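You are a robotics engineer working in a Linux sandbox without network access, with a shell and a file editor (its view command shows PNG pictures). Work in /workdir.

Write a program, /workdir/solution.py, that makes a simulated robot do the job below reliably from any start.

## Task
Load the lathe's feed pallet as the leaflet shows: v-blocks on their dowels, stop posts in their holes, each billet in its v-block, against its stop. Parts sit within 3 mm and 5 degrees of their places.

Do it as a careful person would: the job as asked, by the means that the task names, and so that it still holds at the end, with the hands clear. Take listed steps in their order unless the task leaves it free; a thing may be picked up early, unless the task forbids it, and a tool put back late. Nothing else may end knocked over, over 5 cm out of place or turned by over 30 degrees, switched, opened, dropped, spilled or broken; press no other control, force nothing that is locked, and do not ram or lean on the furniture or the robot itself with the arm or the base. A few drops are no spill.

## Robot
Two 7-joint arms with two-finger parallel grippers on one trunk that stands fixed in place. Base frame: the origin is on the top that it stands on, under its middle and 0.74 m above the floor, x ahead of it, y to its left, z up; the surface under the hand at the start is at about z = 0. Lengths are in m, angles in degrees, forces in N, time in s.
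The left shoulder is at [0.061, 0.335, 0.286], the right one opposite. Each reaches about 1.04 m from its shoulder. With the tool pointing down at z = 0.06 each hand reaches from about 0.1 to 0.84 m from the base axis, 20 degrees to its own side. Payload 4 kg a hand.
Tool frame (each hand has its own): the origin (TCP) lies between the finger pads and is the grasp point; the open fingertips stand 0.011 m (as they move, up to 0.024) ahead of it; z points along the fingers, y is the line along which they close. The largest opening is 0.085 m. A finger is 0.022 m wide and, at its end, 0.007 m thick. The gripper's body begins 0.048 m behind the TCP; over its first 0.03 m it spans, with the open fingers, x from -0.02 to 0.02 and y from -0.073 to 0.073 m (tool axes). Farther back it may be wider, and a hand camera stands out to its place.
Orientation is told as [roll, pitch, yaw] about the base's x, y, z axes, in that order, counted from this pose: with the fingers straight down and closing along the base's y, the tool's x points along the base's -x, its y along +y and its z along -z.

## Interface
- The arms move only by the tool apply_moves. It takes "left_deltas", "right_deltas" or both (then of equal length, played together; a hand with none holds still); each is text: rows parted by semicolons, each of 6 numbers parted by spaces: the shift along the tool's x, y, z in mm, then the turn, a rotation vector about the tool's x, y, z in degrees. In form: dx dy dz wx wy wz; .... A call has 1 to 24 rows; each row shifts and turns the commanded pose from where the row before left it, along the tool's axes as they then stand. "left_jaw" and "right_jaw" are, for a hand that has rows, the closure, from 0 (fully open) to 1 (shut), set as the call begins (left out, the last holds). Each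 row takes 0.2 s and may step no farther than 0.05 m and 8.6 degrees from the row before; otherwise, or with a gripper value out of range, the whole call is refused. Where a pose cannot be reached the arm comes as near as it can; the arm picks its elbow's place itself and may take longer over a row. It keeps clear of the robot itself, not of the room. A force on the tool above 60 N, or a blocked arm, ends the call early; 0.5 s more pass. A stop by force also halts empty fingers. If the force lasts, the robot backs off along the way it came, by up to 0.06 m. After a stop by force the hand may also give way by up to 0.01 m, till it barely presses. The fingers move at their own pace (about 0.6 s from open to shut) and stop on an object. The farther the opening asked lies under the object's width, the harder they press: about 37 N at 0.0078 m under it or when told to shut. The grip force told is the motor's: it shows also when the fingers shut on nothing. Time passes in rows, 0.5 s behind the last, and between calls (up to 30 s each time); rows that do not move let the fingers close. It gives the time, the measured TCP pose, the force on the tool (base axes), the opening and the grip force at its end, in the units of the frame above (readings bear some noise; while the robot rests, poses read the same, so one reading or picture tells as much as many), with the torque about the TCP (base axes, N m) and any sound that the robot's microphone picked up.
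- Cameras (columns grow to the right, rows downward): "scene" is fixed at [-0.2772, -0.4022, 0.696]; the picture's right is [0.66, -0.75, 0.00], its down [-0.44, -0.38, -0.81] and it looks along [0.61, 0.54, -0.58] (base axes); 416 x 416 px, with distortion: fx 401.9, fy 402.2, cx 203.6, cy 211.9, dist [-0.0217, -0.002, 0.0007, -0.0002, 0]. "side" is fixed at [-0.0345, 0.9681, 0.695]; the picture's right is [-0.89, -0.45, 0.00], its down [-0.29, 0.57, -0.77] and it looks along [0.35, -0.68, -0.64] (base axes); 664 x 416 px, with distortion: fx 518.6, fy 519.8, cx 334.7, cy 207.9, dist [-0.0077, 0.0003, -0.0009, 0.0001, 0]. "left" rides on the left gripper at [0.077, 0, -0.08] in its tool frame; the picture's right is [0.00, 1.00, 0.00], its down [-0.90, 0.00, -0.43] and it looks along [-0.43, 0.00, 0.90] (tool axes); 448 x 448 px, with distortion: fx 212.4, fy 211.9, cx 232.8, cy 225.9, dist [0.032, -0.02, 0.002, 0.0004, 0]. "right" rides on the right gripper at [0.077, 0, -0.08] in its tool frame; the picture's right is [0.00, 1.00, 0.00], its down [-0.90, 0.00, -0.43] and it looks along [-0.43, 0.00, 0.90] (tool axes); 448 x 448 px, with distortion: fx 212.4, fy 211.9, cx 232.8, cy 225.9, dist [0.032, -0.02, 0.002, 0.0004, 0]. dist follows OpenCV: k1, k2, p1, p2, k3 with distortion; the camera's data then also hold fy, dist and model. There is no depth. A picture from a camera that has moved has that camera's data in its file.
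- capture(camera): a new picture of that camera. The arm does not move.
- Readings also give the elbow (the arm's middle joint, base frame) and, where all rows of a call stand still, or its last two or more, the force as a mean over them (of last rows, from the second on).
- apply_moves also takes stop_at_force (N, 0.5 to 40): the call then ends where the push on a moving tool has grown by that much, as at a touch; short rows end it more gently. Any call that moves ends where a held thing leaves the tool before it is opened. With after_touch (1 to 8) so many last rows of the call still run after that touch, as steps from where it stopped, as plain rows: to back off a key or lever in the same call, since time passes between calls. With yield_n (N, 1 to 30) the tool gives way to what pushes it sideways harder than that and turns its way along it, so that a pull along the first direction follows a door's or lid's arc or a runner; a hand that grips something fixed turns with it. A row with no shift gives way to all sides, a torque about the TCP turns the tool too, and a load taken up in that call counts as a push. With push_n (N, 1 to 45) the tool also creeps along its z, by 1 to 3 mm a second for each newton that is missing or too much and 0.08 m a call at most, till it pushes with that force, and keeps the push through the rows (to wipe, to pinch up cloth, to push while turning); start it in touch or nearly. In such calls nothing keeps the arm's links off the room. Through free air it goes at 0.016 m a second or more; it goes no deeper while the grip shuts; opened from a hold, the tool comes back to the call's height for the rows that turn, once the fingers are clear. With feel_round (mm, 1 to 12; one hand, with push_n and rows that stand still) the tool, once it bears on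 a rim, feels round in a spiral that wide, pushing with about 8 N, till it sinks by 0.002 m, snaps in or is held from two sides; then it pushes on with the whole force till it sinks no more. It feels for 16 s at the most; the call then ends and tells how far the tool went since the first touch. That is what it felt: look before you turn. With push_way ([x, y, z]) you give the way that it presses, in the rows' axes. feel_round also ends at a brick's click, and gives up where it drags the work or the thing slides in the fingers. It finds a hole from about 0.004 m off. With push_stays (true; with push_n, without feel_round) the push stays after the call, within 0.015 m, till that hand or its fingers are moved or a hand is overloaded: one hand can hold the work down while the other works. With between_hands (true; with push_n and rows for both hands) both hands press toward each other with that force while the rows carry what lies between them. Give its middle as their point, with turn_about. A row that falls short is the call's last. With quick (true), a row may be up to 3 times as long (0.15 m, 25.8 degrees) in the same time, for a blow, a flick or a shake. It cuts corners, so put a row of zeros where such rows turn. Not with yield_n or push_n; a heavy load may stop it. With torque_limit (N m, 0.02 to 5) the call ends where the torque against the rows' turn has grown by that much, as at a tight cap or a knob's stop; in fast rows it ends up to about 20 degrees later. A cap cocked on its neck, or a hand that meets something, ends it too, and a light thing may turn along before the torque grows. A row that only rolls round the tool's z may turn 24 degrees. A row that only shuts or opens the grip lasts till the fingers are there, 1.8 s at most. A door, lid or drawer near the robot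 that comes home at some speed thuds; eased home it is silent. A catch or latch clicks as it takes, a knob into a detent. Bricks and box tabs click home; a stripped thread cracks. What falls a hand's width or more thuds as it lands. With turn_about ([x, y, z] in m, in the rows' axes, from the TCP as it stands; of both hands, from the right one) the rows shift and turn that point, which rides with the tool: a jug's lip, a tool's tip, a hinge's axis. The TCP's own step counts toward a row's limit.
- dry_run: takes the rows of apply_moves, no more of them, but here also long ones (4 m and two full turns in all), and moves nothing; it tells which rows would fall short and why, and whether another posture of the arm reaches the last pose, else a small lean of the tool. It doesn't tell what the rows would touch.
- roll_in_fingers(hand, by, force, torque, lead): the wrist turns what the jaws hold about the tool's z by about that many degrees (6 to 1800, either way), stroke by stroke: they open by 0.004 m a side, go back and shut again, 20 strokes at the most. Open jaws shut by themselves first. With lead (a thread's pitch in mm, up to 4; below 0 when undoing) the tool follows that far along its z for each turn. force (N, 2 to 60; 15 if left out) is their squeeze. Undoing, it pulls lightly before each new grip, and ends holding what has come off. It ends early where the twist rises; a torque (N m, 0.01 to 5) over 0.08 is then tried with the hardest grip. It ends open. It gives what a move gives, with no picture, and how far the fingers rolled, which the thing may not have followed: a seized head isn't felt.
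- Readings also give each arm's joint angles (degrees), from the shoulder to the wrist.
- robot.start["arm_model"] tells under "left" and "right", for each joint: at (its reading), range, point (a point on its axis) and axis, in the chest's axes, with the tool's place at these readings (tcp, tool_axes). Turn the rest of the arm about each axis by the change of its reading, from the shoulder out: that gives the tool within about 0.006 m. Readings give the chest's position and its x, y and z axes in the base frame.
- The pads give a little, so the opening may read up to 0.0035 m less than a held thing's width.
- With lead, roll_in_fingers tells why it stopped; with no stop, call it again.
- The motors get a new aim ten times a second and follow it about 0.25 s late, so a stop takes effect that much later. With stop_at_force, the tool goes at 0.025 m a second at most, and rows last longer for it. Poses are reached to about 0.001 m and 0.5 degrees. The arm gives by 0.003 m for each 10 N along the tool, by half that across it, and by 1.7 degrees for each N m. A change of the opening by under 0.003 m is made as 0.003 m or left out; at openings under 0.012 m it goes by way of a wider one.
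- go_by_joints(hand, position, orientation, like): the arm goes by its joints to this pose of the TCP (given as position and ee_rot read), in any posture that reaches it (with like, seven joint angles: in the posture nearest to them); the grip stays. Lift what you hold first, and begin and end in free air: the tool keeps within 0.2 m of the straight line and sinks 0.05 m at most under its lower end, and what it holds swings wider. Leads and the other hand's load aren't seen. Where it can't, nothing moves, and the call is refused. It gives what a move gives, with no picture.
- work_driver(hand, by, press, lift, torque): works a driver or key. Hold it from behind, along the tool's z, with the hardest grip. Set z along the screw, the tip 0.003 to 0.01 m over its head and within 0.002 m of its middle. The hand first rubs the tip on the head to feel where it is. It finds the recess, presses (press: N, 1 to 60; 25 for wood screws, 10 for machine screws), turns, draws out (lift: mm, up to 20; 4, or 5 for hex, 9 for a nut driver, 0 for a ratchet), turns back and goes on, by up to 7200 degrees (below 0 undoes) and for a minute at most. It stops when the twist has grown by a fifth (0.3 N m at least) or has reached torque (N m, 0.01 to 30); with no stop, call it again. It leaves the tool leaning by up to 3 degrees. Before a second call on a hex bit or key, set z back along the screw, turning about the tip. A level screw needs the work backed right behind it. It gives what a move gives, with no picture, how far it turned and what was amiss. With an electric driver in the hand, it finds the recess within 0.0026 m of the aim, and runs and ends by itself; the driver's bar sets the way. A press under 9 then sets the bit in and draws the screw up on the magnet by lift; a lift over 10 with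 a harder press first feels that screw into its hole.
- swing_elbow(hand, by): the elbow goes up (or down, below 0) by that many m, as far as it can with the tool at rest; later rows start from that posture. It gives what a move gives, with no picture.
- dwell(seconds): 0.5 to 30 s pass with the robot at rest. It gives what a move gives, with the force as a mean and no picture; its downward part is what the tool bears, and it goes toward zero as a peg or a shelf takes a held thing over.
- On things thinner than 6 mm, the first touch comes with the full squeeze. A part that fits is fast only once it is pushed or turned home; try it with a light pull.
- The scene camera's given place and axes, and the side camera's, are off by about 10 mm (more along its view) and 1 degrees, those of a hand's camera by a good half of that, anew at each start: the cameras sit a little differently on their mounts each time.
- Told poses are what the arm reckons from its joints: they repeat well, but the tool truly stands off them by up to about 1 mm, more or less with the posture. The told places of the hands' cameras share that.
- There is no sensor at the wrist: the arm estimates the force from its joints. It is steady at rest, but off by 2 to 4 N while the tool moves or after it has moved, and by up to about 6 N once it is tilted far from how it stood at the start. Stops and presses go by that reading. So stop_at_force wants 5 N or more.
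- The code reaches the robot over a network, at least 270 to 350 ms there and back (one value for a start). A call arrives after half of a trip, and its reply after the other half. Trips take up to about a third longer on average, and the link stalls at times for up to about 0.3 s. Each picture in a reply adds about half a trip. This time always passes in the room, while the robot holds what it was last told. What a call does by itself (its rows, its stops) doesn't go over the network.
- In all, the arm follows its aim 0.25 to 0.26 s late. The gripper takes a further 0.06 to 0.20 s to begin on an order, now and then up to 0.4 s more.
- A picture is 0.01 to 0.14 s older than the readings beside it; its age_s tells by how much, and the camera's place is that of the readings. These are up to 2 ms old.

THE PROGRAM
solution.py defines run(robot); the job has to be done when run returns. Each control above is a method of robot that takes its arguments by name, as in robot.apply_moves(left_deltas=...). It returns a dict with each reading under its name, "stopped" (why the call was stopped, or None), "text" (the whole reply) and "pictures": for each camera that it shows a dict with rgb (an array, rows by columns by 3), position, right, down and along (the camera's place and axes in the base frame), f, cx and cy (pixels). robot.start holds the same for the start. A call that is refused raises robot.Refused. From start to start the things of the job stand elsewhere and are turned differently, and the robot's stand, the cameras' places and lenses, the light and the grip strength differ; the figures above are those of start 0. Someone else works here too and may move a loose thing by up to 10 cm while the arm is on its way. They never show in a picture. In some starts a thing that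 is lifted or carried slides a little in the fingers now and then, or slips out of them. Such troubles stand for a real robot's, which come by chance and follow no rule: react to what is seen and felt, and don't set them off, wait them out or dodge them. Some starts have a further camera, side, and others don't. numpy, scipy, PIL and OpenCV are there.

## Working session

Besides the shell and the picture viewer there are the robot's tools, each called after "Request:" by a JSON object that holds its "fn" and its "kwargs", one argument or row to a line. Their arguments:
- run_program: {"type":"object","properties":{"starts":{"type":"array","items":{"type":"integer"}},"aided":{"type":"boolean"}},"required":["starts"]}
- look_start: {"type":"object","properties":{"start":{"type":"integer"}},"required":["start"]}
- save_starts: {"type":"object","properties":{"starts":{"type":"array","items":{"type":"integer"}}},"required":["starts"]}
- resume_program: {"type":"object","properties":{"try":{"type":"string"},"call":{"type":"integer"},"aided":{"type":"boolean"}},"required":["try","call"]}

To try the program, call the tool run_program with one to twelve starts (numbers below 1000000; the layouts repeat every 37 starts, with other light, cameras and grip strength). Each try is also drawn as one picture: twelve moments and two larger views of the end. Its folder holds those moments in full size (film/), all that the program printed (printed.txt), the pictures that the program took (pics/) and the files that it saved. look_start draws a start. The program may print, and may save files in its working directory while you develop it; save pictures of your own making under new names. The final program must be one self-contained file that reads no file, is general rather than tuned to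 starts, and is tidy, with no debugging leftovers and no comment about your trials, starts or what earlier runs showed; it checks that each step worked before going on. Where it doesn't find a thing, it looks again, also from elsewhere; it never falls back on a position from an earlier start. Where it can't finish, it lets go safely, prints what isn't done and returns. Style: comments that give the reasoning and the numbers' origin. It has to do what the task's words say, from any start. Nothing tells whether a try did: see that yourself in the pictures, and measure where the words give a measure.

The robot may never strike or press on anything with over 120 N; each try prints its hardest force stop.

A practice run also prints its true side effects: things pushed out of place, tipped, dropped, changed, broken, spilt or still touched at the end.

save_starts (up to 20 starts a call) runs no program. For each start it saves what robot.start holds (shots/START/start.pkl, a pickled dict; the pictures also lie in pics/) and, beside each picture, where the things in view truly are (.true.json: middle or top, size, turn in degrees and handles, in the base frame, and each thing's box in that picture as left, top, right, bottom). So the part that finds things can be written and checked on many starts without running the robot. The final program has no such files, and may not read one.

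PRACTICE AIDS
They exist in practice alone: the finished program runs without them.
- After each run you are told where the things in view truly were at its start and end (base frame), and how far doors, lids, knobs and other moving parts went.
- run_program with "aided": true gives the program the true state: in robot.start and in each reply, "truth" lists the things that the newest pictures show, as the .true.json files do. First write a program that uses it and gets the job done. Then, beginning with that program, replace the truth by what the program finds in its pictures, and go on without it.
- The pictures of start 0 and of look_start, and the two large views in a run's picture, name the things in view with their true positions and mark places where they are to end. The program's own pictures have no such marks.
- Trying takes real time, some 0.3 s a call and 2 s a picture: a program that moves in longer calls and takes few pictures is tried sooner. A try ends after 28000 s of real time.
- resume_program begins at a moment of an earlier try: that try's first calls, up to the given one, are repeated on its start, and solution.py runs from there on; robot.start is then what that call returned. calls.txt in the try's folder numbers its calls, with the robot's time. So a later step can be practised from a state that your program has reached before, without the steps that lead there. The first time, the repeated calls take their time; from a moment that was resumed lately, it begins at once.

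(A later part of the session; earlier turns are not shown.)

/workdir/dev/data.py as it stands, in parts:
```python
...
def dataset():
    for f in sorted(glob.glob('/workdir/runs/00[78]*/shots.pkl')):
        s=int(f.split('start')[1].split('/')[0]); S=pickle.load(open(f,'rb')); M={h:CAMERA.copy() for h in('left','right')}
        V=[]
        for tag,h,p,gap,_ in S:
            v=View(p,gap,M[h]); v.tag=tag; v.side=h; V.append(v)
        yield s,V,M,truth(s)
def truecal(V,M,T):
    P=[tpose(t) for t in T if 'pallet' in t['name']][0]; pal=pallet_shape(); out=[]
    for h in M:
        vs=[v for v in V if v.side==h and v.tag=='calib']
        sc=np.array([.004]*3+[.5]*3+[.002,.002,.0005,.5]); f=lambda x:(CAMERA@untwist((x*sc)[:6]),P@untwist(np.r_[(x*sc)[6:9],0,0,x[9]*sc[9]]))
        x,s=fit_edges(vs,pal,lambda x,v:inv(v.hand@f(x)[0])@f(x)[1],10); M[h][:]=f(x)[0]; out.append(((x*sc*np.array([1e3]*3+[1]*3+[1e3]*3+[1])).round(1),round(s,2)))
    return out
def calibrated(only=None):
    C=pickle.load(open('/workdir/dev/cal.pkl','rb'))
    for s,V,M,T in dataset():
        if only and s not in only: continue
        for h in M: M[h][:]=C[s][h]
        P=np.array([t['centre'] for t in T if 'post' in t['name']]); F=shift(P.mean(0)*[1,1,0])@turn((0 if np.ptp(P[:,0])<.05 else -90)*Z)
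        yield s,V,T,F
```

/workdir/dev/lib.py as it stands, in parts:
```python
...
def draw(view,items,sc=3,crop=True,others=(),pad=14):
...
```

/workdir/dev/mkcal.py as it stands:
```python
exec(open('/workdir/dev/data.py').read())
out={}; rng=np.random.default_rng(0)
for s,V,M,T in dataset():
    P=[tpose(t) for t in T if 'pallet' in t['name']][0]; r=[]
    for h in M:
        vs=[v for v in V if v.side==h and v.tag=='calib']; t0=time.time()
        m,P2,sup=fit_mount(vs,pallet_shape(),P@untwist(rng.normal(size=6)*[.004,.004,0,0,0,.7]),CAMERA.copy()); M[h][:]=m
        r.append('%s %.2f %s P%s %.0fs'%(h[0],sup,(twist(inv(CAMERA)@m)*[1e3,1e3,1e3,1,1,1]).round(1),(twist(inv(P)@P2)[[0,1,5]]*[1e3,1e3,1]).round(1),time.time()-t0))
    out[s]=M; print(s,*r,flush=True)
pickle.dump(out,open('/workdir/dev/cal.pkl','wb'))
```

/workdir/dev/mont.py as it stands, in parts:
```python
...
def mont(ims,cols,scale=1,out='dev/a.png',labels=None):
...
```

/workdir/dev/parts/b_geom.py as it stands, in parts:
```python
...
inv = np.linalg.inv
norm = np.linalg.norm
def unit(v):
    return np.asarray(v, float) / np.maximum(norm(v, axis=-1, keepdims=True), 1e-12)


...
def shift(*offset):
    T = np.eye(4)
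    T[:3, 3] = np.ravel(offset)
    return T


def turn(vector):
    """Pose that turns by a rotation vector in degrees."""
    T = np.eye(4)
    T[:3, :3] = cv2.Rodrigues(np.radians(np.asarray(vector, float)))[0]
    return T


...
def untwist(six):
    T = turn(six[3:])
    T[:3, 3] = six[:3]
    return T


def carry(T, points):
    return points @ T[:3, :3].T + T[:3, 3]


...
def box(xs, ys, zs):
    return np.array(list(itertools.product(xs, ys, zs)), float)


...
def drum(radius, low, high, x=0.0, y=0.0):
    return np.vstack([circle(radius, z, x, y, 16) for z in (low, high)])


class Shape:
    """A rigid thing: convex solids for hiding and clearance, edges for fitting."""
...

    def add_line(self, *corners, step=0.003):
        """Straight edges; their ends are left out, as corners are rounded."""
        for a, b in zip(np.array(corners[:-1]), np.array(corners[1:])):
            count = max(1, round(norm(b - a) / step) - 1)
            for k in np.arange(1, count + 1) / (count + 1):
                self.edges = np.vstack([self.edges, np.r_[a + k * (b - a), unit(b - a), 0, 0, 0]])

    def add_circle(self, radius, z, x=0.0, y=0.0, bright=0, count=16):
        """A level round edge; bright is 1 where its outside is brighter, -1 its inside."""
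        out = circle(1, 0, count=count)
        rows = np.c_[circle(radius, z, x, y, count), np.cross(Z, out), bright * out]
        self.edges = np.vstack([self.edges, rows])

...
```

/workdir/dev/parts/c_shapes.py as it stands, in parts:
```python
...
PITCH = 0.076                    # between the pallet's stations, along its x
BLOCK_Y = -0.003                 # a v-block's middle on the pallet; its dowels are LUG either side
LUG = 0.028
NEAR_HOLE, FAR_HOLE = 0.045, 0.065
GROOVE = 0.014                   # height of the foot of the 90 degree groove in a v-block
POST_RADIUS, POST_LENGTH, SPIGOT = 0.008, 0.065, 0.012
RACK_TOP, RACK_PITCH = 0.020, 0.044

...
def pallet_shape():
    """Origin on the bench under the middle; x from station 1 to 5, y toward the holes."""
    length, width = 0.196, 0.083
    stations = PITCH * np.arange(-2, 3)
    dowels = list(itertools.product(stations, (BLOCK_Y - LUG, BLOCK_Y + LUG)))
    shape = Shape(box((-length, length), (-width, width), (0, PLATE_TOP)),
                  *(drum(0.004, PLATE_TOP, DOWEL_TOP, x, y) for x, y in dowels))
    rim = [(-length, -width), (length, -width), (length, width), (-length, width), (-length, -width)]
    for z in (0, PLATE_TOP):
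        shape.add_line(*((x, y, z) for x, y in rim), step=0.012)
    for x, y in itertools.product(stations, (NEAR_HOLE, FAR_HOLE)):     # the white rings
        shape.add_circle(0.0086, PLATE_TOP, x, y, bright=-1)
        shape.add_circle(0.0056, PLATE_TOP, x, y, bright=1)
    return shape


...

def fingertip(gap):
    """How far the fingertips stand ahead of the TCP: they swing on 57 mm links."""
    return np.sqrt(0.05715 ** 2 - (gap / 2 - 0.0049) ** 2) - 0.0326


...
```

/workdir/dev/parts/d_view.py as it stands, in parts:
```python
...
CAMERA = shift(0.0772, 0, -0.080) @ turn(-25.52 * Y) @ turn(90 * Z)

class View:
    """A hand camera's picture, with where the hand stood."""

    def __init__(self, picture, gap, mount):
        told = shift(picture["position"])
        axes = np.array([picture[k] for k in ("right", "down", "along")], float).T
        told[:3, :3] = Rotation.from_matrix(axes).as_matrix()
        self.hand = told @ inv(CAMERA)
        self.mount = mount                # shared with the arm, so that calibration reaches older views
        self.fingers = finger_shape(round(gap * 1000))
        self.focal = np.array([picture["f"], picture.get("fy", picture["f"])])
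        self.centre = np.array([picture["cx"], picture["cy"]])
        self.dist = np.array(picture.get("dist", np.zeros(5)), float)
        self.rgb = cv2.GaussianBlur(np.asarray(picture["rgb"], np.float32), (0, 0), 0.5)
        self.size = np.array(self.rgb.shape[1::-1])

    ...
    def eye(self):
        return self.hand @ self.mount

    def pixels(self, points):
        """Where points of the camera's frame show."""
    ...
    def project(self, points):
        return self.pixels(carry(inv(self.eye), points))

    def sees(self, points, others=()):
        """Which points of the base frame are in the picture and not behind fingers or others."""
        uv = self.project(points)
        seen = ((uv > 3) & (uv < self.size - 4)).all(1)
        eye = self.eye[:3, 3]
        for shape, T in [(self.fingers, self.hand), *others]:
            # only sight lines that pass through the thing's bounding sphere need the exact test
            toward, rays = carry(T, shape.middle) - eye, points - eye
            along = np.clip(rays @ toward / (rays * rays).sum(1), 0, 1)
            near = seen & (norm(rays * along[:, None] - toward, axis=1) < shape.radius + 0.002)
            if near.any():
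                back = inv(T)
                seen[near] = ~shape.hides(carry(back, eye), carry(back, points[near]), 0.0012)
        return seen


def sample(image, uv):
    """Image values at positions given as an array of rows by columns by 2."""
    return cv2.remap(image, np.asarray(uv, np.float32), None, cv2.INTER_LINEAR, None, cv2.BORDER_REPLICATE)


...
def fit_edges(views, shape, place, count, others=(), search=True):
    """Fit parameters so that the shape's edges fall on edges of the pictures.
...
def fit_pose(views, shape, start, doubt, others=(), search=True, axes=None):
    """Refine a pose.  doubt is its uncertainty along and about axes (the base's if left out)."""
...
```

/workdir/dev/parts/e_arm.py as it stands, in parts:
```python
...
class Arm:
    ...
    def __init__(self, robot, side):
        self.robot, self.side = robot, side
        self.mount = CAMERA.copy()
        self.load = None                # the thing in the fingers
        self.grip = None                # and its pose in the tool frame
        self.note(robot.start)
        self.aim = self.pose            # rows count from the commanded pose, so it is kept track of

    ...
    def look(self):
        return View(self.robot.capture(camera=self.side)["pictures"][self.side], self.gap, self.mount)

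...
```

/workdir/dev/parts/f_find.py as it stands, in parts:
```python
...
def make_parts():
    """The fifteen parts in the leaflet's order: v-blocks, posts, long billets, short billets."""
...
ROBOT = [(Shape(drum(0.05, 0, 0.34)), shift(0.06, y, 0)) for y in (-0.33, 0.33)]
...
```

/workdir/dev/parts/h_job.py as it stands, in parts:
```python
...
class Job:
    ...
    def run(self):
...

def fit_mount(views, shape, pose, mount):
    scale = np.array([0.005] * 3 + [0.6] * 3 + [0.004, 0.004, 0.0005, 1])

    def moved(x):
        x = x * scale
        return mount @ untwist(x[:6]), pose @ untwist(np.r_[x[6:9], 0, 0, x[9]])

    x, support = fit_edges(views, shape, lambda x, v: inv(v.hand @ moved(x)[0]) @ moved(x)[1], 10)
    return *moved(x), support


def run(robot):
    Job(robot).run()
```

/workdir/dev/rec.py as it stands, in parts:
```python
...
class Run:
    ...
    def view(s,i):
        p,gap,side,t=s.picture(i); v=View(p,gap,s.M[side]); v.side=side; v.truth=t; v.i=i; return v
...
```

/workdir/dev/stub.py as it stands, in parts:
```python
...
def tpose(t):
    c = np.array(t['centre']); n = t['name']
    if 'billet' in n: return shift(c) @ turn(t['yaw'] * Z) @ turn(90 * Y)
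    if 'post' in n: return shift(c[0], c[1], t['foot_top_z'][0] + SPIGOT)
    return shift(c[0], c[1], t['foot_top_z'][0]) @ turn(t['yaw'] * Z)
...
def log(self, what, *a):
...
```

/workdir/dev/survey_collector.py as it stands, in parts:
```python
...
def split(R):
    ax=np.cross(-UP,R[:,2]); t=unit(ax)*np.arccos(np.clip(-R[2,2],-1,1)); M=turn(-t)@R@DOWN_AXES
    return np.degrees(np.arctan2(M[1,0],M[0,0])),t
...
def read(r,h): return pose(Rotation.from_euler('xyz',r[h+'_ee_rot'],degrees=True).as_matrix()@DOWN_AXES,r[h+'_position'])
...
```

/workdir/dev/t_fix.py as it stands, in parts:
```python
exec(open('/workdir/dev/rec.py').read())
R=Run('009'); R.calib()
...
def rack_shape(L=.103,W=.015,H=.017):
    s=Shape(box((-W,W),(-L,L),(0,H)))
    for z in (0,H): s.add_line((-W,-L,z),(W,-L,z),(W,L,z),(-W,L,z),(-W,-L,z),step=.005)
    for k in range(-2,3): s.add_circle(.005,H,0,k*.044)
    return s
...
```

View /workdir/dev/a.png

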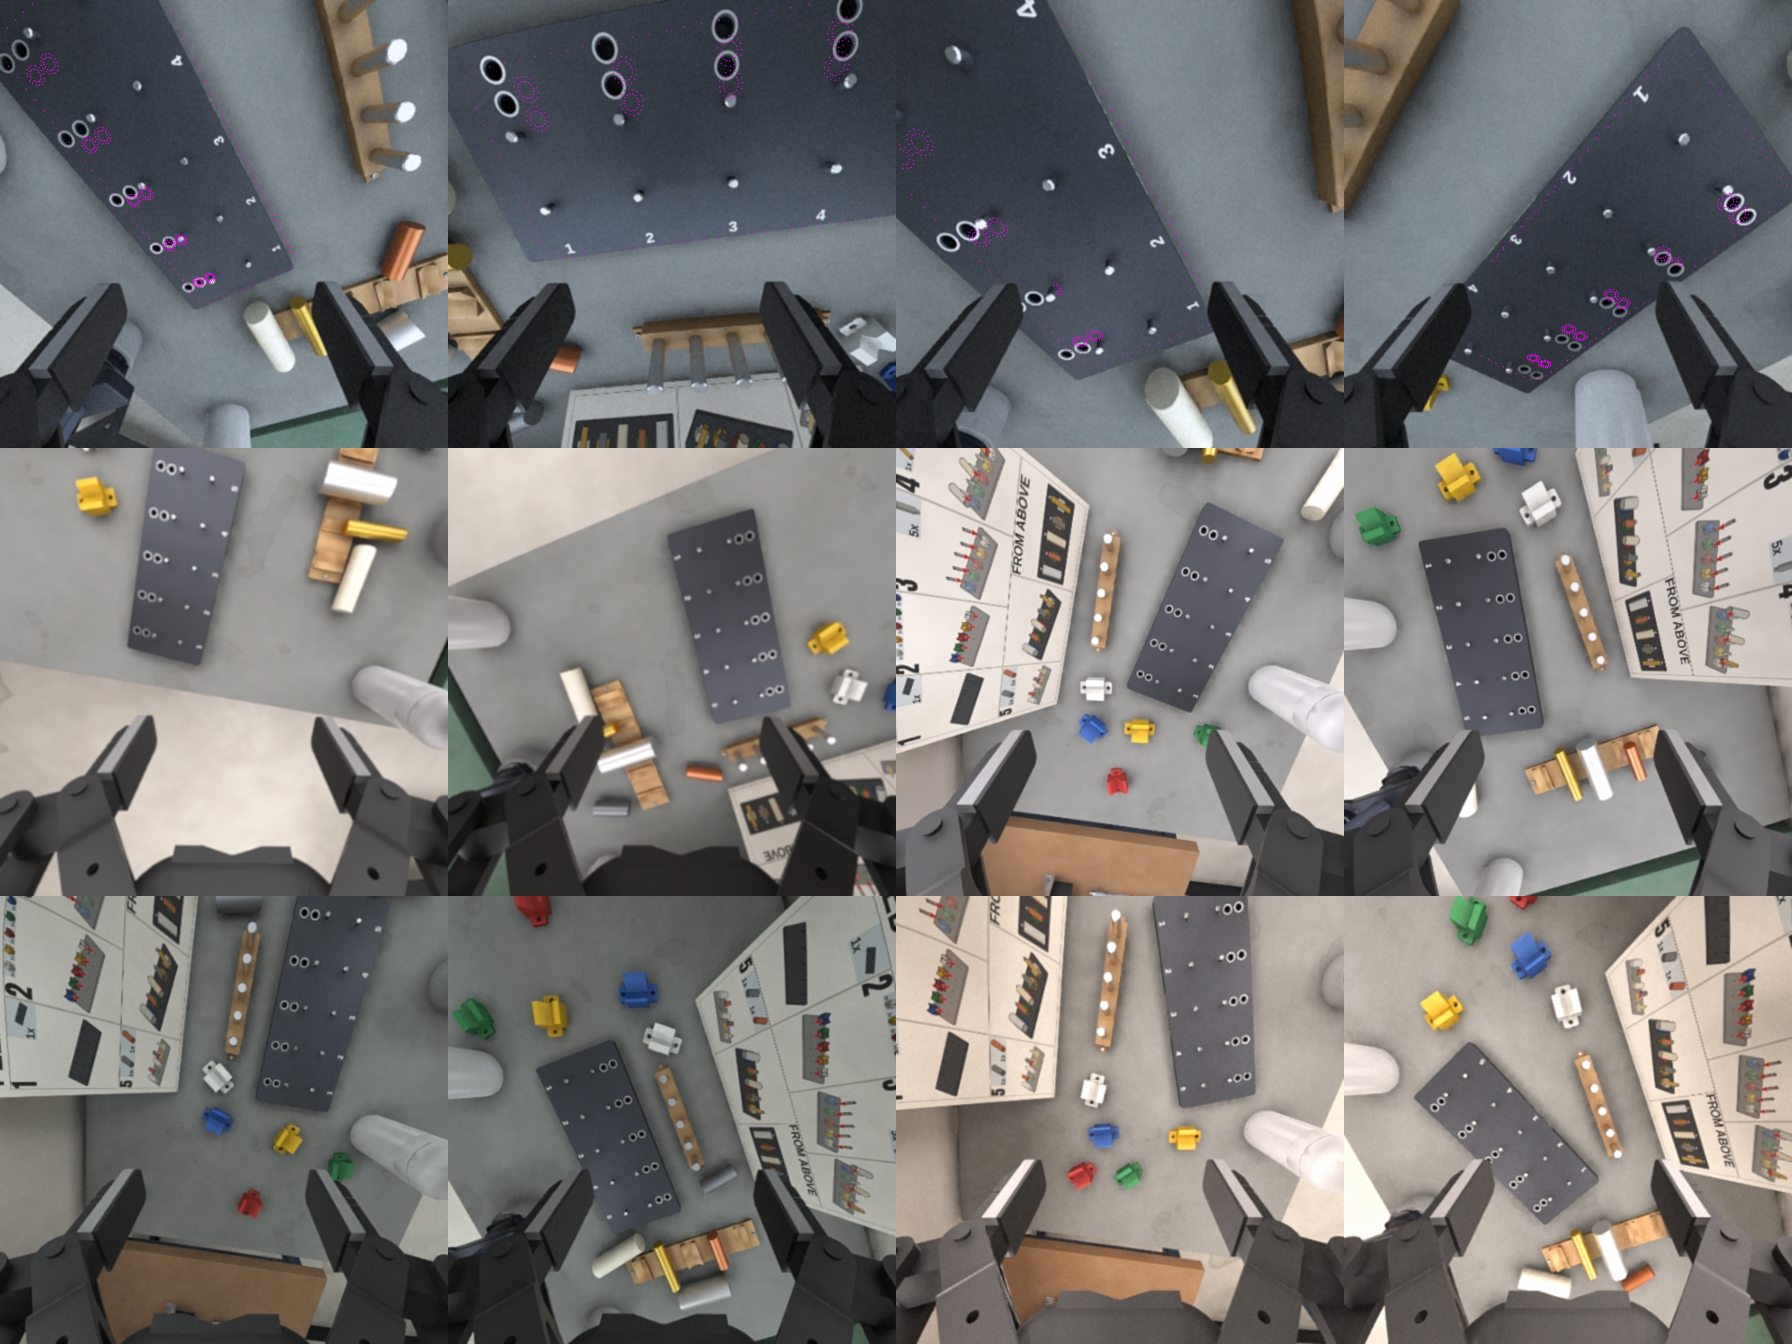

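```bash
cd /workdir && python3 - <<'EOF'
p='/workdir/dev/parts/b_geom.py'; s=open(p).read()
s=s.replace('''    def add_line(self, *corners, step=0.003):
        """Straight edges; their ends are left out, as corners are rounded."""
        for a, b in zip(np.array(corners[:-1]), np.array(corners[1:])):
            count = max(1, round(norm(b - a) / step) - 1)
            for k in np.arange(1, count + 1) / (count + 1):
                self.edges = np.vstack([self.edges, np.r_[a + k * (b - a), unit(b - a), 0, 0, 0]])
''','''    def add_line(self, *corners, step=0.003, bright=0):
        """Straight edges, without their rounded ends; bright is 1 where the side of their middle is brighter."""
        for a, b in zip(np.array(corners[:-1]), np.array(corners[1:])):
            count = max(1, round(norm(b - a) / step) - 1)
            inward = bright * unit(np.mean(corners, axis=0) - (a + b) / 2)
            for k in np.arange(1, count + 1) / (count + 1):
                self.edges = np.vstack([self.edges, np.r_[a + k * (b - a), unit(b - a), inward]])
''')
open(p,'w').write(s)
p='/workdir/dev/parts/c_shapes.py'; s=open(p).read()
s=s.replace('BLOCK_Y = -0.003 ','BLOCK_Y = -0.0025').replace('0.045, 0.065\n','0.0455, 0.0655\n').replace('RACK_TOP, RACK_PITCH = 0.020','RACK_TOP, RACK_PITCH = 0.017')
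open(p,'w').write(s)
p='/workdir/dev/parts/h_job.py'; s=open(p).read()
a=s.index('def fit_mount'); b=s.index('def run(robot)')
s=s[:a]+s[b:]
open(p,'w').write(s)
p='/workdir/dev/parts/d_view.py'; s=open(p).read()
s=s.rstrip('\n')+'''


def fit_mount(views, shape, pose):
    """Where a camera sits on its hand, from its pictures of one level thing: (mount, pose, support).

    The told place is off by some 5 mm and 0.5 degrees, and by up to 20 mm along the view.
    """
    scale = np.array([0.005, 0.005, 0.006, 0.6, 0.6, 0.6, 0.004, 0.004, 0.0005, 1])
    best = (CAMERA, pose, 0)
    for along in (0, 0.012, -0.012, 0.022, -0.022):
        def moved(x, start=CAMERA @ shift(along * Z)):
            return start @ untwist((x * scale)[:6]), pose @ untwist(np.r_[(x * scale)[6:9], 0, 0, x[9]])

        x, support = fit_edges(views, shape, lambda x, v: inv(v.hand @ moved(x)[0]) @ moved(x)[1], len(scale))
        if support > best[2]:
            best = (*moved(x), support)
        if support > 0.72:
            break
    return best


'''
open(p,'w').write(s)
EOF
sed -i 's/,CAMERA.copy())/)/' dev/mkcal.py dev/rec.py; python3 dev/mkcal.py | cut -c1-160 | sed -n '4p;11p'
python3 - <<'EOF'
exec(open('/workdir/dev/data.py').read())
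c=[(0,-.21,0),(0,.21,0),(.157,.21,.252),(.157,-.21,.252),(0,-.21,0)]
sh=Shape(np.array(c[:4]+[(.16,.21,0),(.16,-.21,0)])); sh.add_line(*c,step=.012,bright=1)
for s,V,T,F in calibrated():
    r=[]; vs=[v for v in V if v.tag=='survey']; t0=time.time()
    for y,k in itertools.product((.05,.1,.15),(.8,1.0)):
        def f(x): return F@shift(.09+x[0]*.015,y+x[1]*.02,.005)@turn(x[2]*2*Z)@turn(x[3]*2*Y)@np.diag([k+.05*x[4]]*3+[1])
        x,sup=fit_edges(vs,sh,lambda x,v:inv(v.eye)@f(x),5); r.append((round(sup,2),np.round([90+15*x[0],y*1e3+20*x[1],2*x[2],2*x[3],420*(k+.05*x[4])],1).tolist()))
    print(s,F[:2,3].round(3),*sorted(r)[::-1][:3],'%.0fs'%(time.time()-t0),flush=True)
EOF
```

```text
13 l 0.73 [ 3.7 -3.9  0.6 -0.1  0.1 -0.1] P[-0.5  0.8  1. ] 0s r 0.80 [-1.2  1.4 -6.4 -0.1 -0.  -0.2] P[0.7 0.2 0.6] 0s
30 l 0.84 [-5.8 -0.8 -4.1  0.6 -0.3 -0. ] P[-0.8  0.2 -0.5] 1s r 0.78 [ 5.  -2.  18.7 -0.1  0.8  0. ] P[-0.2  1.  -0.1] 1s
10 [0.415 0.1  ] (np.float64(0.76), [74.3, 100.9, 1.6, -2.0, 419.2]) (np.float64(0.76), [74.3, 100.9, 1.6, -2.0, 419.2]) (np.float64(0.76), [74.3, 100.9, 1.6, -2.0, 419.2]) 1s
5 [ 0.55  -0.115] (np.float64(0.85), [90.0, 77.9, -0.5, -1.8, 425.7]) (np.float64(0.85), [90.0, 77.8, -0.5, -1.8, 425.6]) (np.float64(0.67), [89.8, 44.8, -0.5, -2.1, 359.6]) 1s
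0 [0.465 0.2  ] (np.float64(0.83), [94.1, 100.8, 1.0, -0.5, 425.7]) (np.float64(0.83), [94.1, 100.7, 1.0, -0.5, 425.7]) (np.float64(0.83), [94.1, 100.0, 1.0, -0.9, 423.9]) 1s
13 [0.465 0.2  ] (np.float64(0.79), [96.0, 70.6, 0.6, -1.6, 420.7]) (np.float64(0.79), [96.0, 70.5, 0.6, -1.6, 420.6]) (np.float64(0.67), [96.3, 45.0, 0.6, -1.6, 369.6]) 1s
17 [0.465 0.2  ] (np.float64(0.88), [107.0, -0.3, -0.3, -1.8, 420.4]) (np.float64(0.7), [107.4, 80.3, -0.3, -2.6, 258.2]) (np.float64(0.65), [107.2, 38.6, -0.3, -1.9, 342.6]) 1s
23 [0.465 0.2  ] (np.float64(0.8), [65.7, 56.4, -3.6, -1.3, 421.8]) (np.float64(0.8), [65.7, 56.4, -3.6, -1.3, 421.8]) (np.float64(0.7), [66.0, 61.8, -3.6, -1.8, 409.4]) 1s
24 [0.415 0.15 ] (np.float64(0.41), [89.4, 51.8, 1.4, -0.9, 378.1]) (np.float64(0.41), [89.1, 57.2, 1.6, -1.6, 388.9]) (np.float64(0.4), [88.6, 75.9, 1.5, -1.3, 426.2]) 1s
26 [0.415 0.1  ] (np.float64(0.78), [108.0, 0.8, 0.1, -1.2, 423.0]) (np.float64(0.6), [107.9, 39.7, 0.3, -1.1, 344.5]) (np.float64(0.6), [107.8, 65.8, 0.5, -1.5, 291.6]) 2s
28 [0.465 0.1  ] (np.float64(0.71), [97.3, 29.1, 0.3, -2.3, 418.8]) (np.float64(0.59), [97.7, 42.7, 0.4, -2.8, 391.1]) (np.float64(0.52), [97.3, 93.0, 0.4, -2.8, 290.0]) 2s
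29 [0.465 0.2  ] (np.float64(0.77), [72.6, 32.9, 3.4, -2.1, 419.6]) (np.float64(0.66), [67.7, 113.3, 3.4, -2.2, 258.4]) (np.float64(0.63), [71.7, 47.5, 3.5, -2.1, 390.2]) 2s
30 [0.465 0.2  ] (np.float64(0.64), [101.3, 7.3, 0.5, -1.1, 343.8]) (np.float64(0.53), [101.0, 49.1, 0.4, -3.4, 424.7]) (np.float64(0.46), [100.4, 132.4, 0.4, -2.2, 424.8]) 2s
32 [0.465 0.1  ] (np.float64(0.8), [107.0, 0.5, -0.1, -2.0, 420.2]) (np.float64(0.68), [107.1, 39.4, -0.1, -2.6, 342.1]) (np.float64(0.59), [107.1, 65.4, -0.2, -3.0, 290.1]) 2s
35 [0.465 0.2  ] (np.float64(0.8), [108.3, -0.5, -0.2, -2.4, 419.8]) (np.float64(0.67), [108.4, 79.5, 0.2, -1.5, 259.5]) (np.float64(0.63), [108.4, 39.0, 0.1, -2.2, 339.9]) 1s
7 [0.465 0.2  ] (np.float64(0.87), [107.0, -0.9, 0.2, -1.8, 420.8]) (np.float64(0.65), [106.5, 80.2, 0.3, -1.4, 259.1]) (np.float64(0.61), [106.8, 38.2, 0.3, -1.5, 343.1]) 1s
```

```bash
cd /workdir
python3 - <<'EOF'
p='/workdir/dev/parts/c_shapes.py'; s=open(p).read()
a=s.index('def fingertip')
s=s[:a]+'''def rack_shape(*solids):
    """The posts' wooden rack, along y, with any further solids."""
    length, width = 0.107, 0.015
    shape = Shape(box((-width, width), (-length, length), (0, RACK_TOP)), *solids)
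    for z in (0, RACK_TOP):
        shape.add_line(*((x * width, y * length, z) for x, y in SQUARE), step=0.006)
    return shape


def full_rack_shape():
    """The rack with its five posts, which tell it from other wooden things."""
    top = RACK_TOP + POST_LENGTH - SPIGOT
    shape = rack_shape(*(drum(POST_RADIUS - 0.001, RACK_TOP, top, 0, y) for y in RACK_HOLES))
    for y in RACK_HOLES:
        shape.add_circle(POST_RADIUS - 0.0005, top, 0, y)
    return shape


def leaflet_shape():
    """An A3 sheet on a stand, leaning back along x by 30 degrees; origin at the middle of its lower edge."""
    sheet = [((x + 1) / 2 * 0.149, y * 0.212, 0.004 + (x + 1) / 2 * 0.258) for x, y in SQUARE]
    shape = Shape(np.vstack([sheet, box((0, 0.19), (-0.212, 0.212), (0,))]))
    shape.add_line(*sheet, step=0.012, bright=1)
    return shape


'''+s[a:]
s=s.replace('RACK_TOP, RACK_PITCH = 0.017, 0.044\n','RACK_TOP, RACK_HOLES = 0.017, 0.044 * np.arange(-2, 3)\nSQUARE = [(-1, -1), (1, -1), (1, 1), (-1, 1), (-1, -1)]\n')
s=s.replace('''    rim = [(-length, -width), (length, -width), (length, width), (-length, width), (-length, -width)]
''','').replace('((x, y, z) for x, y in rim)','((x * length, y * width, z) for x, y in SQUARE)')
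open(p,'w').write(s)

p='/workdir/dev/parts/d_view.py'; s=open(p).read()
s=s.replace('''    def __init__(self, picture, gap, mount):''','''    def __init__(self, picture, gap, camera):''')
s=s.replace('''        self.mount = mount                # shared with the arm, so that calibration reaches older views
''','''        self.camera = camera
''').replace('return self.hand @ self.mount','return self.hand @ self.camera.mount')
s=s.replace('''class View:''','''class Camera:
    """What is learnt about a hand camera; its views share it, so that it holds for older ones too."""

    def __init__(self):
        self.mount = CAMERA             # its pose in the tool frame
        self.bench = np.zeros(3)        # the bench top's tones in its pictures


class View:''')
s=s.replace('''def sample(image, uv):''','''    def open_pixels(self, others):
        """1 in the picture, but 0 on the fingers and on others."""
        mask = np.ones(self.rgb.shape[:2], np.uint8)
        for shape, T in [(self.fingers, self.hand), *others]:
            for solid in shape.solids:
                points = carry(inv(self.eye) @ T, solid)
                if points[:, 2].min() > 0.005:
                    corners = np.clip(self.pixels(points), -2000, 2500).astype(np.int32)
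                    cv2.fillConvexPoly(mask, cv2.convexHull(corners), 0)
        return cv2.erode(mask, np.ones((5, 5)), borderValue=0).astype(np.float32)


def sample(image, uv):''').replace('''        return seen


    def open_pixels''','''        return seen

    def open_pixels''')
open(p,'w').write(s)
p='/workdir/dev/parts/e_arm.py'; s=open(p).read()
s=s.replace('self.mount = CAMERA.copy()','self.camera = Camera()').replace('self.gap, self.mount)','self.gap, self.camera)')
open(p,'w').write(s)
for p in ('/workdir/dev/data.py','/workdir/dev/rec.py','/workdir/dev/mkcal.py'):
    s=open(p).read()
    s=s.replace('{h:CAMERA.copy() for h','{h:Camera() for h').replace('M[h][:]=','M[h].mount=').replace('out[s]=M;','out[s]={h:M[h].mount for h in M};')
    open(p,'w').write(s)
EOF
mv dev/parts/f_find.py dev/parts/f_parts.py
cat > dev/parts/f_search.py <<'EOF'
# ------------------------------------------------------------------- finding

# Ranges of log(red/green), log(green/blue) and log(brightness), each counted from the bench
# top's own, which takes out the light and the camera's colour cast.  Bare metal mirrors the
# grey bench, so it is told by its stripes instead: by how it differs from its surroundings.
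COLOURS = {
    "pallet": ((-0.12, 0.08), (-0.25, 0.02), (-1.3, -0.2)),
    "wood": ((0.12, 0.45), (0.15, 0.6), (-0.6, 0.7)),
    "blue": ((-1.2, -0.22), (-1.2, -0.28), (-2, 2)),
    "green": ((-1.5, -0.35), (0.2, 1.0), (-2, 2)),
    "red": ((0.6, 2.0), (-0.2, 0.3), (-2, 2)),
    "yellow": ((-0.05, 0.45), (0.6, 3.0), (-2, 2)),
    "white": ((-0.08, 0.08), (-0.08, 0.1), (0.2, 2)),
    "brass": ((-0.02, 0.4), (0.35, 2.0), (-2, 2)),
    "copper": ((0.28, 0.8), (0.15, 0.7), (-2, 2)),
    "nylon": ((-0.06, 0.1), (-0.04, 0.16), (0.25, 2)),
    "aluminium": ((-0.09, 0.09), (-0.12, 0.08), (-1, 2)),
    "steel": ((-0.12, 0.09), (-0.2, 0.06), (-1.2, 1)),
}
BARE_METAL = ("aluminium", "steel")
CELL = 0.004
WHOLE_BENCH = (np.array([0.47, 0.12]), 0.72)        # middle and half width of a square round both arms' reach


class Map:
    """Pictures laid onto a level plane, so that things show in their true size and from all sides at once."""

    def __init__(self, views, area, height, others=()):
        middle, half = area
        steps = np.arange(-half, half, CELL)
        self.points = np.dstack([*np.meshgrid(middle[0] + steps, middle[1] + steps), np.full([len(steps)] * 2, height)])
        self.layers = []
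        for view in views:
            local = carry(inv(view.eye), self.points.reshape(-1, 3))
            uv = view.pixels(local).reshape(len(steps), len(steps), 2)
            # near and steep sight counts most
            weight = (view.eye[2, 3] - height) ** 2 / norm(local, axis=1) ** 3 * (local[:, 2] > 0.02)
            weight = weight.reshape(uv.shape[:2]) * sample(view.open_pixels(others), uv)
            self.layers.append((tones(sample(view.rgb, uv)) - view.camera.bench, weight))
        self.cover = sum(weight for _, weight in self.layers)

    def likeness(self, colour):
        """0 to 1 for each cell: how far the views agree that it has this colour."""
        low, high = np.array(COLOURS[colour]).T
        total = 0
        for tone, weight in self.layers:
            fits = np.clip(0.5 + np.minimum(tone - low, high - tone) / (0.05, 0.05, 0.15), 0, 1).prod(2)
            if colour in BARE_METAL:
                level = np.clip(128 + 80 * tone[..., 2], 0, 255).astype(np.uint8)
                fits *= np.clip(cv2.absdiff(level, cv2.medianBlur(level, 25)) / 80 / 0.15 - 0.3, 0, 1)
            total = total + weight * fits
        return (total / (self.cover + 0.02)).astype(np.float32)

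    def spots(self, shape, colour, rests, count):
        """The best (match, pose): where the shape's footprint has the colour and its surroundings have not."""
        likeness = self.likeness(colour)
        half = int(shape.radius / CELL) + 8
        poses, matches = [], []
        for rest, yaw in itertools.product(rests, range(0, 180, 5 if shape.radius > 0.1 else 15)):
            pose = turn(yaw * Z) @ rest
            inside = np.zeros((2 * half + 1, 2 * half + 1), np.uint8)
            for solid in shape.solids:
                corners = np.rint(carry(pose, solid)[:, :2] / CELL + half).astype(np.int32)
                cv2.fillConvexPoly(inside, cv2.convexHull(corners), 1)
            rim = cv2.dilate(inside, np.ones((9, 9))) - cv2.dilate(inside, np.ones((3, 3)))
            poses.append(pose)
            matches.append(cv2.filter2D(likeness, -1, inside / inside.sum() - rim / rim.sum()))
        matches = np.array(matches)
        best = matches.max(0)
        tops = np.argwhere((best == maximum_filter(best, 9)) & (best > max(0.12, 0.5 * best.max())))
        return [(best[r, c], shift(self.points[r, c] * (1, 1, 0)) @ poses[matches[:, r, c].argmax()])
                for r, c in sorted(tops, key=lambda top: -best[tuple(top)])[:count]]


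def tones(rgb):
    red, green, blue = np.moveaxis(np.log(rgb + 4), -1, 0)
    return np.stack([red - green, green - blue, (red + green + blue) / 3], axis=-1)


def bench_tones(views):
    """The tones of the bench top: it fills most of the ground before the robot."""
    points = box(np.arange(0.05, 0.6, 0.02), np.arange(-0.25, 0.5, 0.02), (0,))
    seen = np.vstack([tones(sample(v.rgb, v.project(points[v.sees(points)])[None]))[0] for v in views])
    return np.median(seen[(cdist(seen[::10], seen) < 0.1).sum(1).argsort()[-20:] * 10], axis=0)


def best_views(views, shape, pose, others, count):
    """The views that show most of a thing, and largest."""
    points = carry(pose, shape.corners[::max(1, len(shape.corners) // 24)])
    worth = [v.sees(points, others).mean() ** 3 / norm(v.eye[:3, 3] - pose[:3, 3]) for v in views]
    return [views[k] for k in np.argsort(worth)[::-1][:count] if worth[k] > 0.3]


def candidates(thing, views, area, others, rests, doubt, count=3):
    """Where a thing may be: (score, pose), from colour and edges together."""
    height = carry(rests[0], thing.shape.middle)[2]
    found = []
    for match, pose in Map(views, area, height, others).spots(thing.shape, thing.colour, rests, count):
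        near = best_views(views, thing.shape, pose, others, 4)
        if near:
            pose, support = fit_pose(near, thing.shape, pose, doubt, others)
            found.append((support + 0.3 * match, pose, support, match))
    return found


EOF
cat > dev/t_find.py <<'EOF'
exec(open('/workdir/dev/data.py').read())
parts=make_parts()
for s,V,T,F in calibrated([int(a) for a in sys.argv[1:]]):
    for h in ('left','right'):
        vs=[v for v in V if v.side==h and v.tag=='survey']; vs[0].camera.bench=bench_tones(vs)
    others=ROBOT+[(pallet_shape(),[tpose(t) for t in T if 'pallet' in t['name']][0]),(full_rack_shape(),F)]
    best=max((fit_pose([v for v in V if v.tag=='survey'],leaflet_shape(),F@shift(.09,y,0),(.015,.02,0,0,0,2),axes=F) for y in np.arange(-.1,.2,.05)),key=lambda f:f[1])
    others.append((leaflet_shape(),best[0])); out='%d leaf %.2f |'%(s,best[1]); t0=time.time()
    for p in parts:
        if p.kind=='post': continue
        p.colour=p.name.split()[0]; t=[t for t in T if t['name']==p.name][0]
        if p.kind=='block': rests=[np.eye(4)]; doubt=(.005,.005,.001,0,0,10)
        else: rests=[shift(0,0,p.shape.high[0]+.005)@turn(90*Y)]; doubt=(.006,.006,.006,8,8,8)
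        c=candidates(p,V,WHOLE_BENCH,others,rests,doubt)
        e=[norm(carry(x[1],p.shape.middle)-t['centre'])*1e3 for x in c]
        good=[(x,d) for x,d in zip(c,e) if d<8]; bad=[(x,d) for x,d in zip(c,e) if d>=8]
        out+=' '+p.colour[:2]+(':%02d/%02d'%(good[0][0][2]*100,good[0][0][3]*100)+('(%.0f)'%good[0][1] if good[0][1]>3 else '') if good else ':MISS')
        if bad:
            b,d=max(bad,key=lambda b:b[0][0])
            if not good or b[0]>good[0][0][0]-.25:
                o=min(T,key=lambda o:norm(carry(b[1],p.shape.middle)-o['centre'])); do=norm(carry(b[1],p.shape.middle)-o['centre'])
                out+='[%02d/%02d %s]'%(b[2]*100,b[3]*100,o['name'][:3]+'%.0f'%(do*1e3) if do<.04 else b[1][:2,3].round(2))
    print(out,'%.0fs'%(time.time()-t0),flush=True)
EOF
timeout 560 python3 dev/t_find.py
```

```text
10 leaf 0.63 | bl:33/75(7) gr:68/86 re:36/86 ye:76/76 wh:75/74 br:46/91(4) ny:67/78(4) al:MISS[69/57 [0.51 0.19]] st:MISS[57/58 alu20] co:MISS[55/76 cop11] 7s
5 leaf 0.71 | bl:31/76(7) gr:38/70(6) re:MISS[36/55 red12] ye:68/84 wh:64/62 br:59/80(4) ny:82/76 al:MISS[69/51 nyl8] st:MISS[53/53 ste8] co:73/84 8s
0 leaf 0.75 | bl:74/83 gr:72/87 re:75/82 ye:MISS[36/80 yel11] wh:MISS[18/61 nyl29] br:49/88(5) ny:76/64 al:MISS[57/55 nyl21] st:MISS[44/59 alu16] co:72/75 8s
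13 leaf 0.70 | bl:27/79(7) gr:37/85(8) re:63/82(5) ye:70/77(4) wh:67/61 br:MISS[59/82 bra12] ny:77/76 al:MISS[52/47 nyl9] st:MISS[44/55 alu19] co:54/81(4) 6s
17 leaf 0.76 | bl:29/80(4) gr:76/87 re:33/85(5) ye:76/81 wh:MISS[07/63 [-0.1  0.5]] br:50/90(6) ny:66/73 al:42/49(3)[44/52 nyl4] st:MISS[49/62 [-0.25  0.1 ]] co:78/80 7s
23 leaf 0.69 | bl:34/78 gr:70/86 re:72/87(3) ye:35/79 wh:75/64 br:47/90 ny:78/80(4)[67/51 alu5] al:48/47(4)[52/50 nyl7] st:60/56(6)[53/59 alu17] co:68/69 8s
24 leaf 0.72 | bl:35/81(5) gr:69/89 re:67/85 ye:32/80[38/48 bra15] wh:79/71 br:56/79 ny:76/78(4) al:MISS[36/51 [0.73 0.34]] st:54/58(5)[69/60 [0.52 0.23]] co:69/83(3) 8s
26 leaf 0.74 | bl:69/78 gr:65/79 re:67/89 ye:71/78 wh:77/75 br:MISS[52/85 bra14] ny:86/73 al:55/52(8)[60/49 [0.54 0.06]] st:MISS[46/61 [0.73 0.37]] co:73/80 6s
28 leaf 0.56 | bl:66/79 gr:66/85 re:65/81 ye:69/74 wh:69/63 br:54/67(4) ny:MISS[08/45 [-0.11 -0.5 ]] al:MISS[20/46 whi38] st:51/57(7)[56/68 alu19] co:68/51(6)[61/32 [0.29 0.74]] 6s
29 leaf 0.62 | bl:72/81 gr:68/85 re:35/79(8) ye:75/80 wh:74/70 br:40/88(3)[30/46 yel21] ny:72/81(3) al:MISS[49/58 nyl6] st:MISS[51/57 ste9] co:65/77(5) 7s
30 leaf 0.70 | bl:70/81(3) gr:72/91(3) re:78/90(3) ye:78/85 wh:77/67 br:66/87(6) ny:79/75[77/53 alu3] al:56/60(8)[57/52 nyl17] st:58/59(5)[40/55 whi16] co:70/86 7s
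32 leaf 0.71 | bl:32/79 gr:67/84 re:64/82 ye:62/83 wh:69/76 br:50/93(4) ny:68/78[73/57 alu3] al:MISS[43/56 [0.42 0.08]] st:MISS[54/59 alu22] co:74/69 9s
35 leaf 0.67 | bl:38/84 gr:73/89 re:75/83 ye:78/81 wh:77/66 br:49/76(8)[39/40 yel28] ny:81/72 al:MISS[53/56 nyl5] st:MISS[48/55 alu18] co:67/69 10s
7 leaf 0.78 | bl:35/85 gr:71/81 re:72/82 ye:35/80(7)[36/42 bra23] wh:77/69 br:51/91(5) ny:72/74 al:MISS[50/46 nyl3] st:MISS[48/58 whi6] co:68/87(3) 7s
```

```bash
cd /workdir && cat > dev/t_vis.py <<'EOF'
exec(open('/workdir/dev/data.py').read())
parts={p.name.split()[0]:p for p in make_parts()}; ims=[]
want={0:['white','aluminium'],28:['nylon'],13:['brass','steel'],26:['steel']}
for s,V,T,F in calibrated(list(want)):
    for h in ('left','right'):
        vs=[v for v in V if v.side==h and v.tag=='survey']; vs[0].camera.bench=bench_tones(vs); print(s,h,vs[0].camera.bench.round(2))
    others=ROBOT+[(pallet_shape(),[tpose(t) for t in T if 'pallet' in t['name']][0]),(full_rack_shape(),F)]
    for c in want[s]:
        p=parts[c]; p.colour=c; t=[t for t in T if t['name']==p.name][0]; area=(np.array(t['centre'][:2]),.2)
        L=Map(V,area,.025,others).likeness(c); ims.append(cv2.resize(cv2.cvtColor((L*255).astype(np.uint8),cv2.COLOR_GRAY2BGR),(300,300),interpolation=0))
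        P=tpose(t); near=best_views(V,p.shape,P,others,4)
        rests=[np.eye(4)] if p.kind=='block' else [shift(0,0,p.shape.high[0]+.005)@turn(90*Y)]
        cs=candidates(p,V,(area[0],.1),others,rests,(.006,.006,.006,8,8,8),1)
        P2,sup=fit_pose(near,p.shape,P,(.002,.002,.002,4,4,2),others); print(c,t['centre'],t['tilt'],'truth sup %.2f'%sup,[round(x[2],2) for x in cs],[(v.side,v.tag) for v in near])
        for v in near:
            im=draw(v,[(p.shape,cs[0][1] if cs else P2)],sc=4); k=300/max(im.shape[:2]); ims.append(cv2.resize(im,None,fx=k,fy=k,interpolation=cv2.INTER_AREA))
mont(ims,5,1)
EOF
python3 dev/t_vis.py
```

```text
0 left [0.04 0.11 5.13]
0 right [0.   0.09 4.92]
white [0.455, 0.393, 0.012] 0 truth sup 0.71 [np.float64(0.71)] [('left', 'calib'), ('left', 'survey'), ('left', 'survey'), ('left', 'survey')]
aluminium [0.38, -0.11, 0.034] 0 truth sup 0.38 [np.float64(0.39)] [('right', 'survey'), ('right', 'survey'), ('right', 'survey'), ('right', 'survey')]
13 left [0.01 0.07 4.84]
13 right [0.03 0.07 4.92]
brass [0.289, -0.265, 0.013] 61 truth sup 0.51 [np.float64(0.59)] [('right', 'survey'), ('right', 'survey'), ('right', 'survey'), ('right', 'survey')]
steel [0.595, -0.103, 0.016] 0 truth sup 0.59 [np.float64(0.59)] [('right', 'survey'), ('right', 'survey'), ('right', 'survey'), ('right', 'survey')]
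26 left [-0.04  0.02  4.67]
26 right [0.03 0.04 4.68]
steel [0.449, -0.051, 0.016] 0 truth sup 0.57 [np.float64(0.49)] [('right', 'calib'), ('right', 'calib'), ('right', 'survey'), ('left', 'survey')]
28 left [0.05 0.05 5.13]
28 right [0.08 0.07 5.21]
nylon [0.203, -0.253, 0.02] 0 truth sup 0.55 [np.float64(0.66)] [('right', 'calib'), ('left', 'calib'), ('right', 'calib'), ('right', 'survey')]
```

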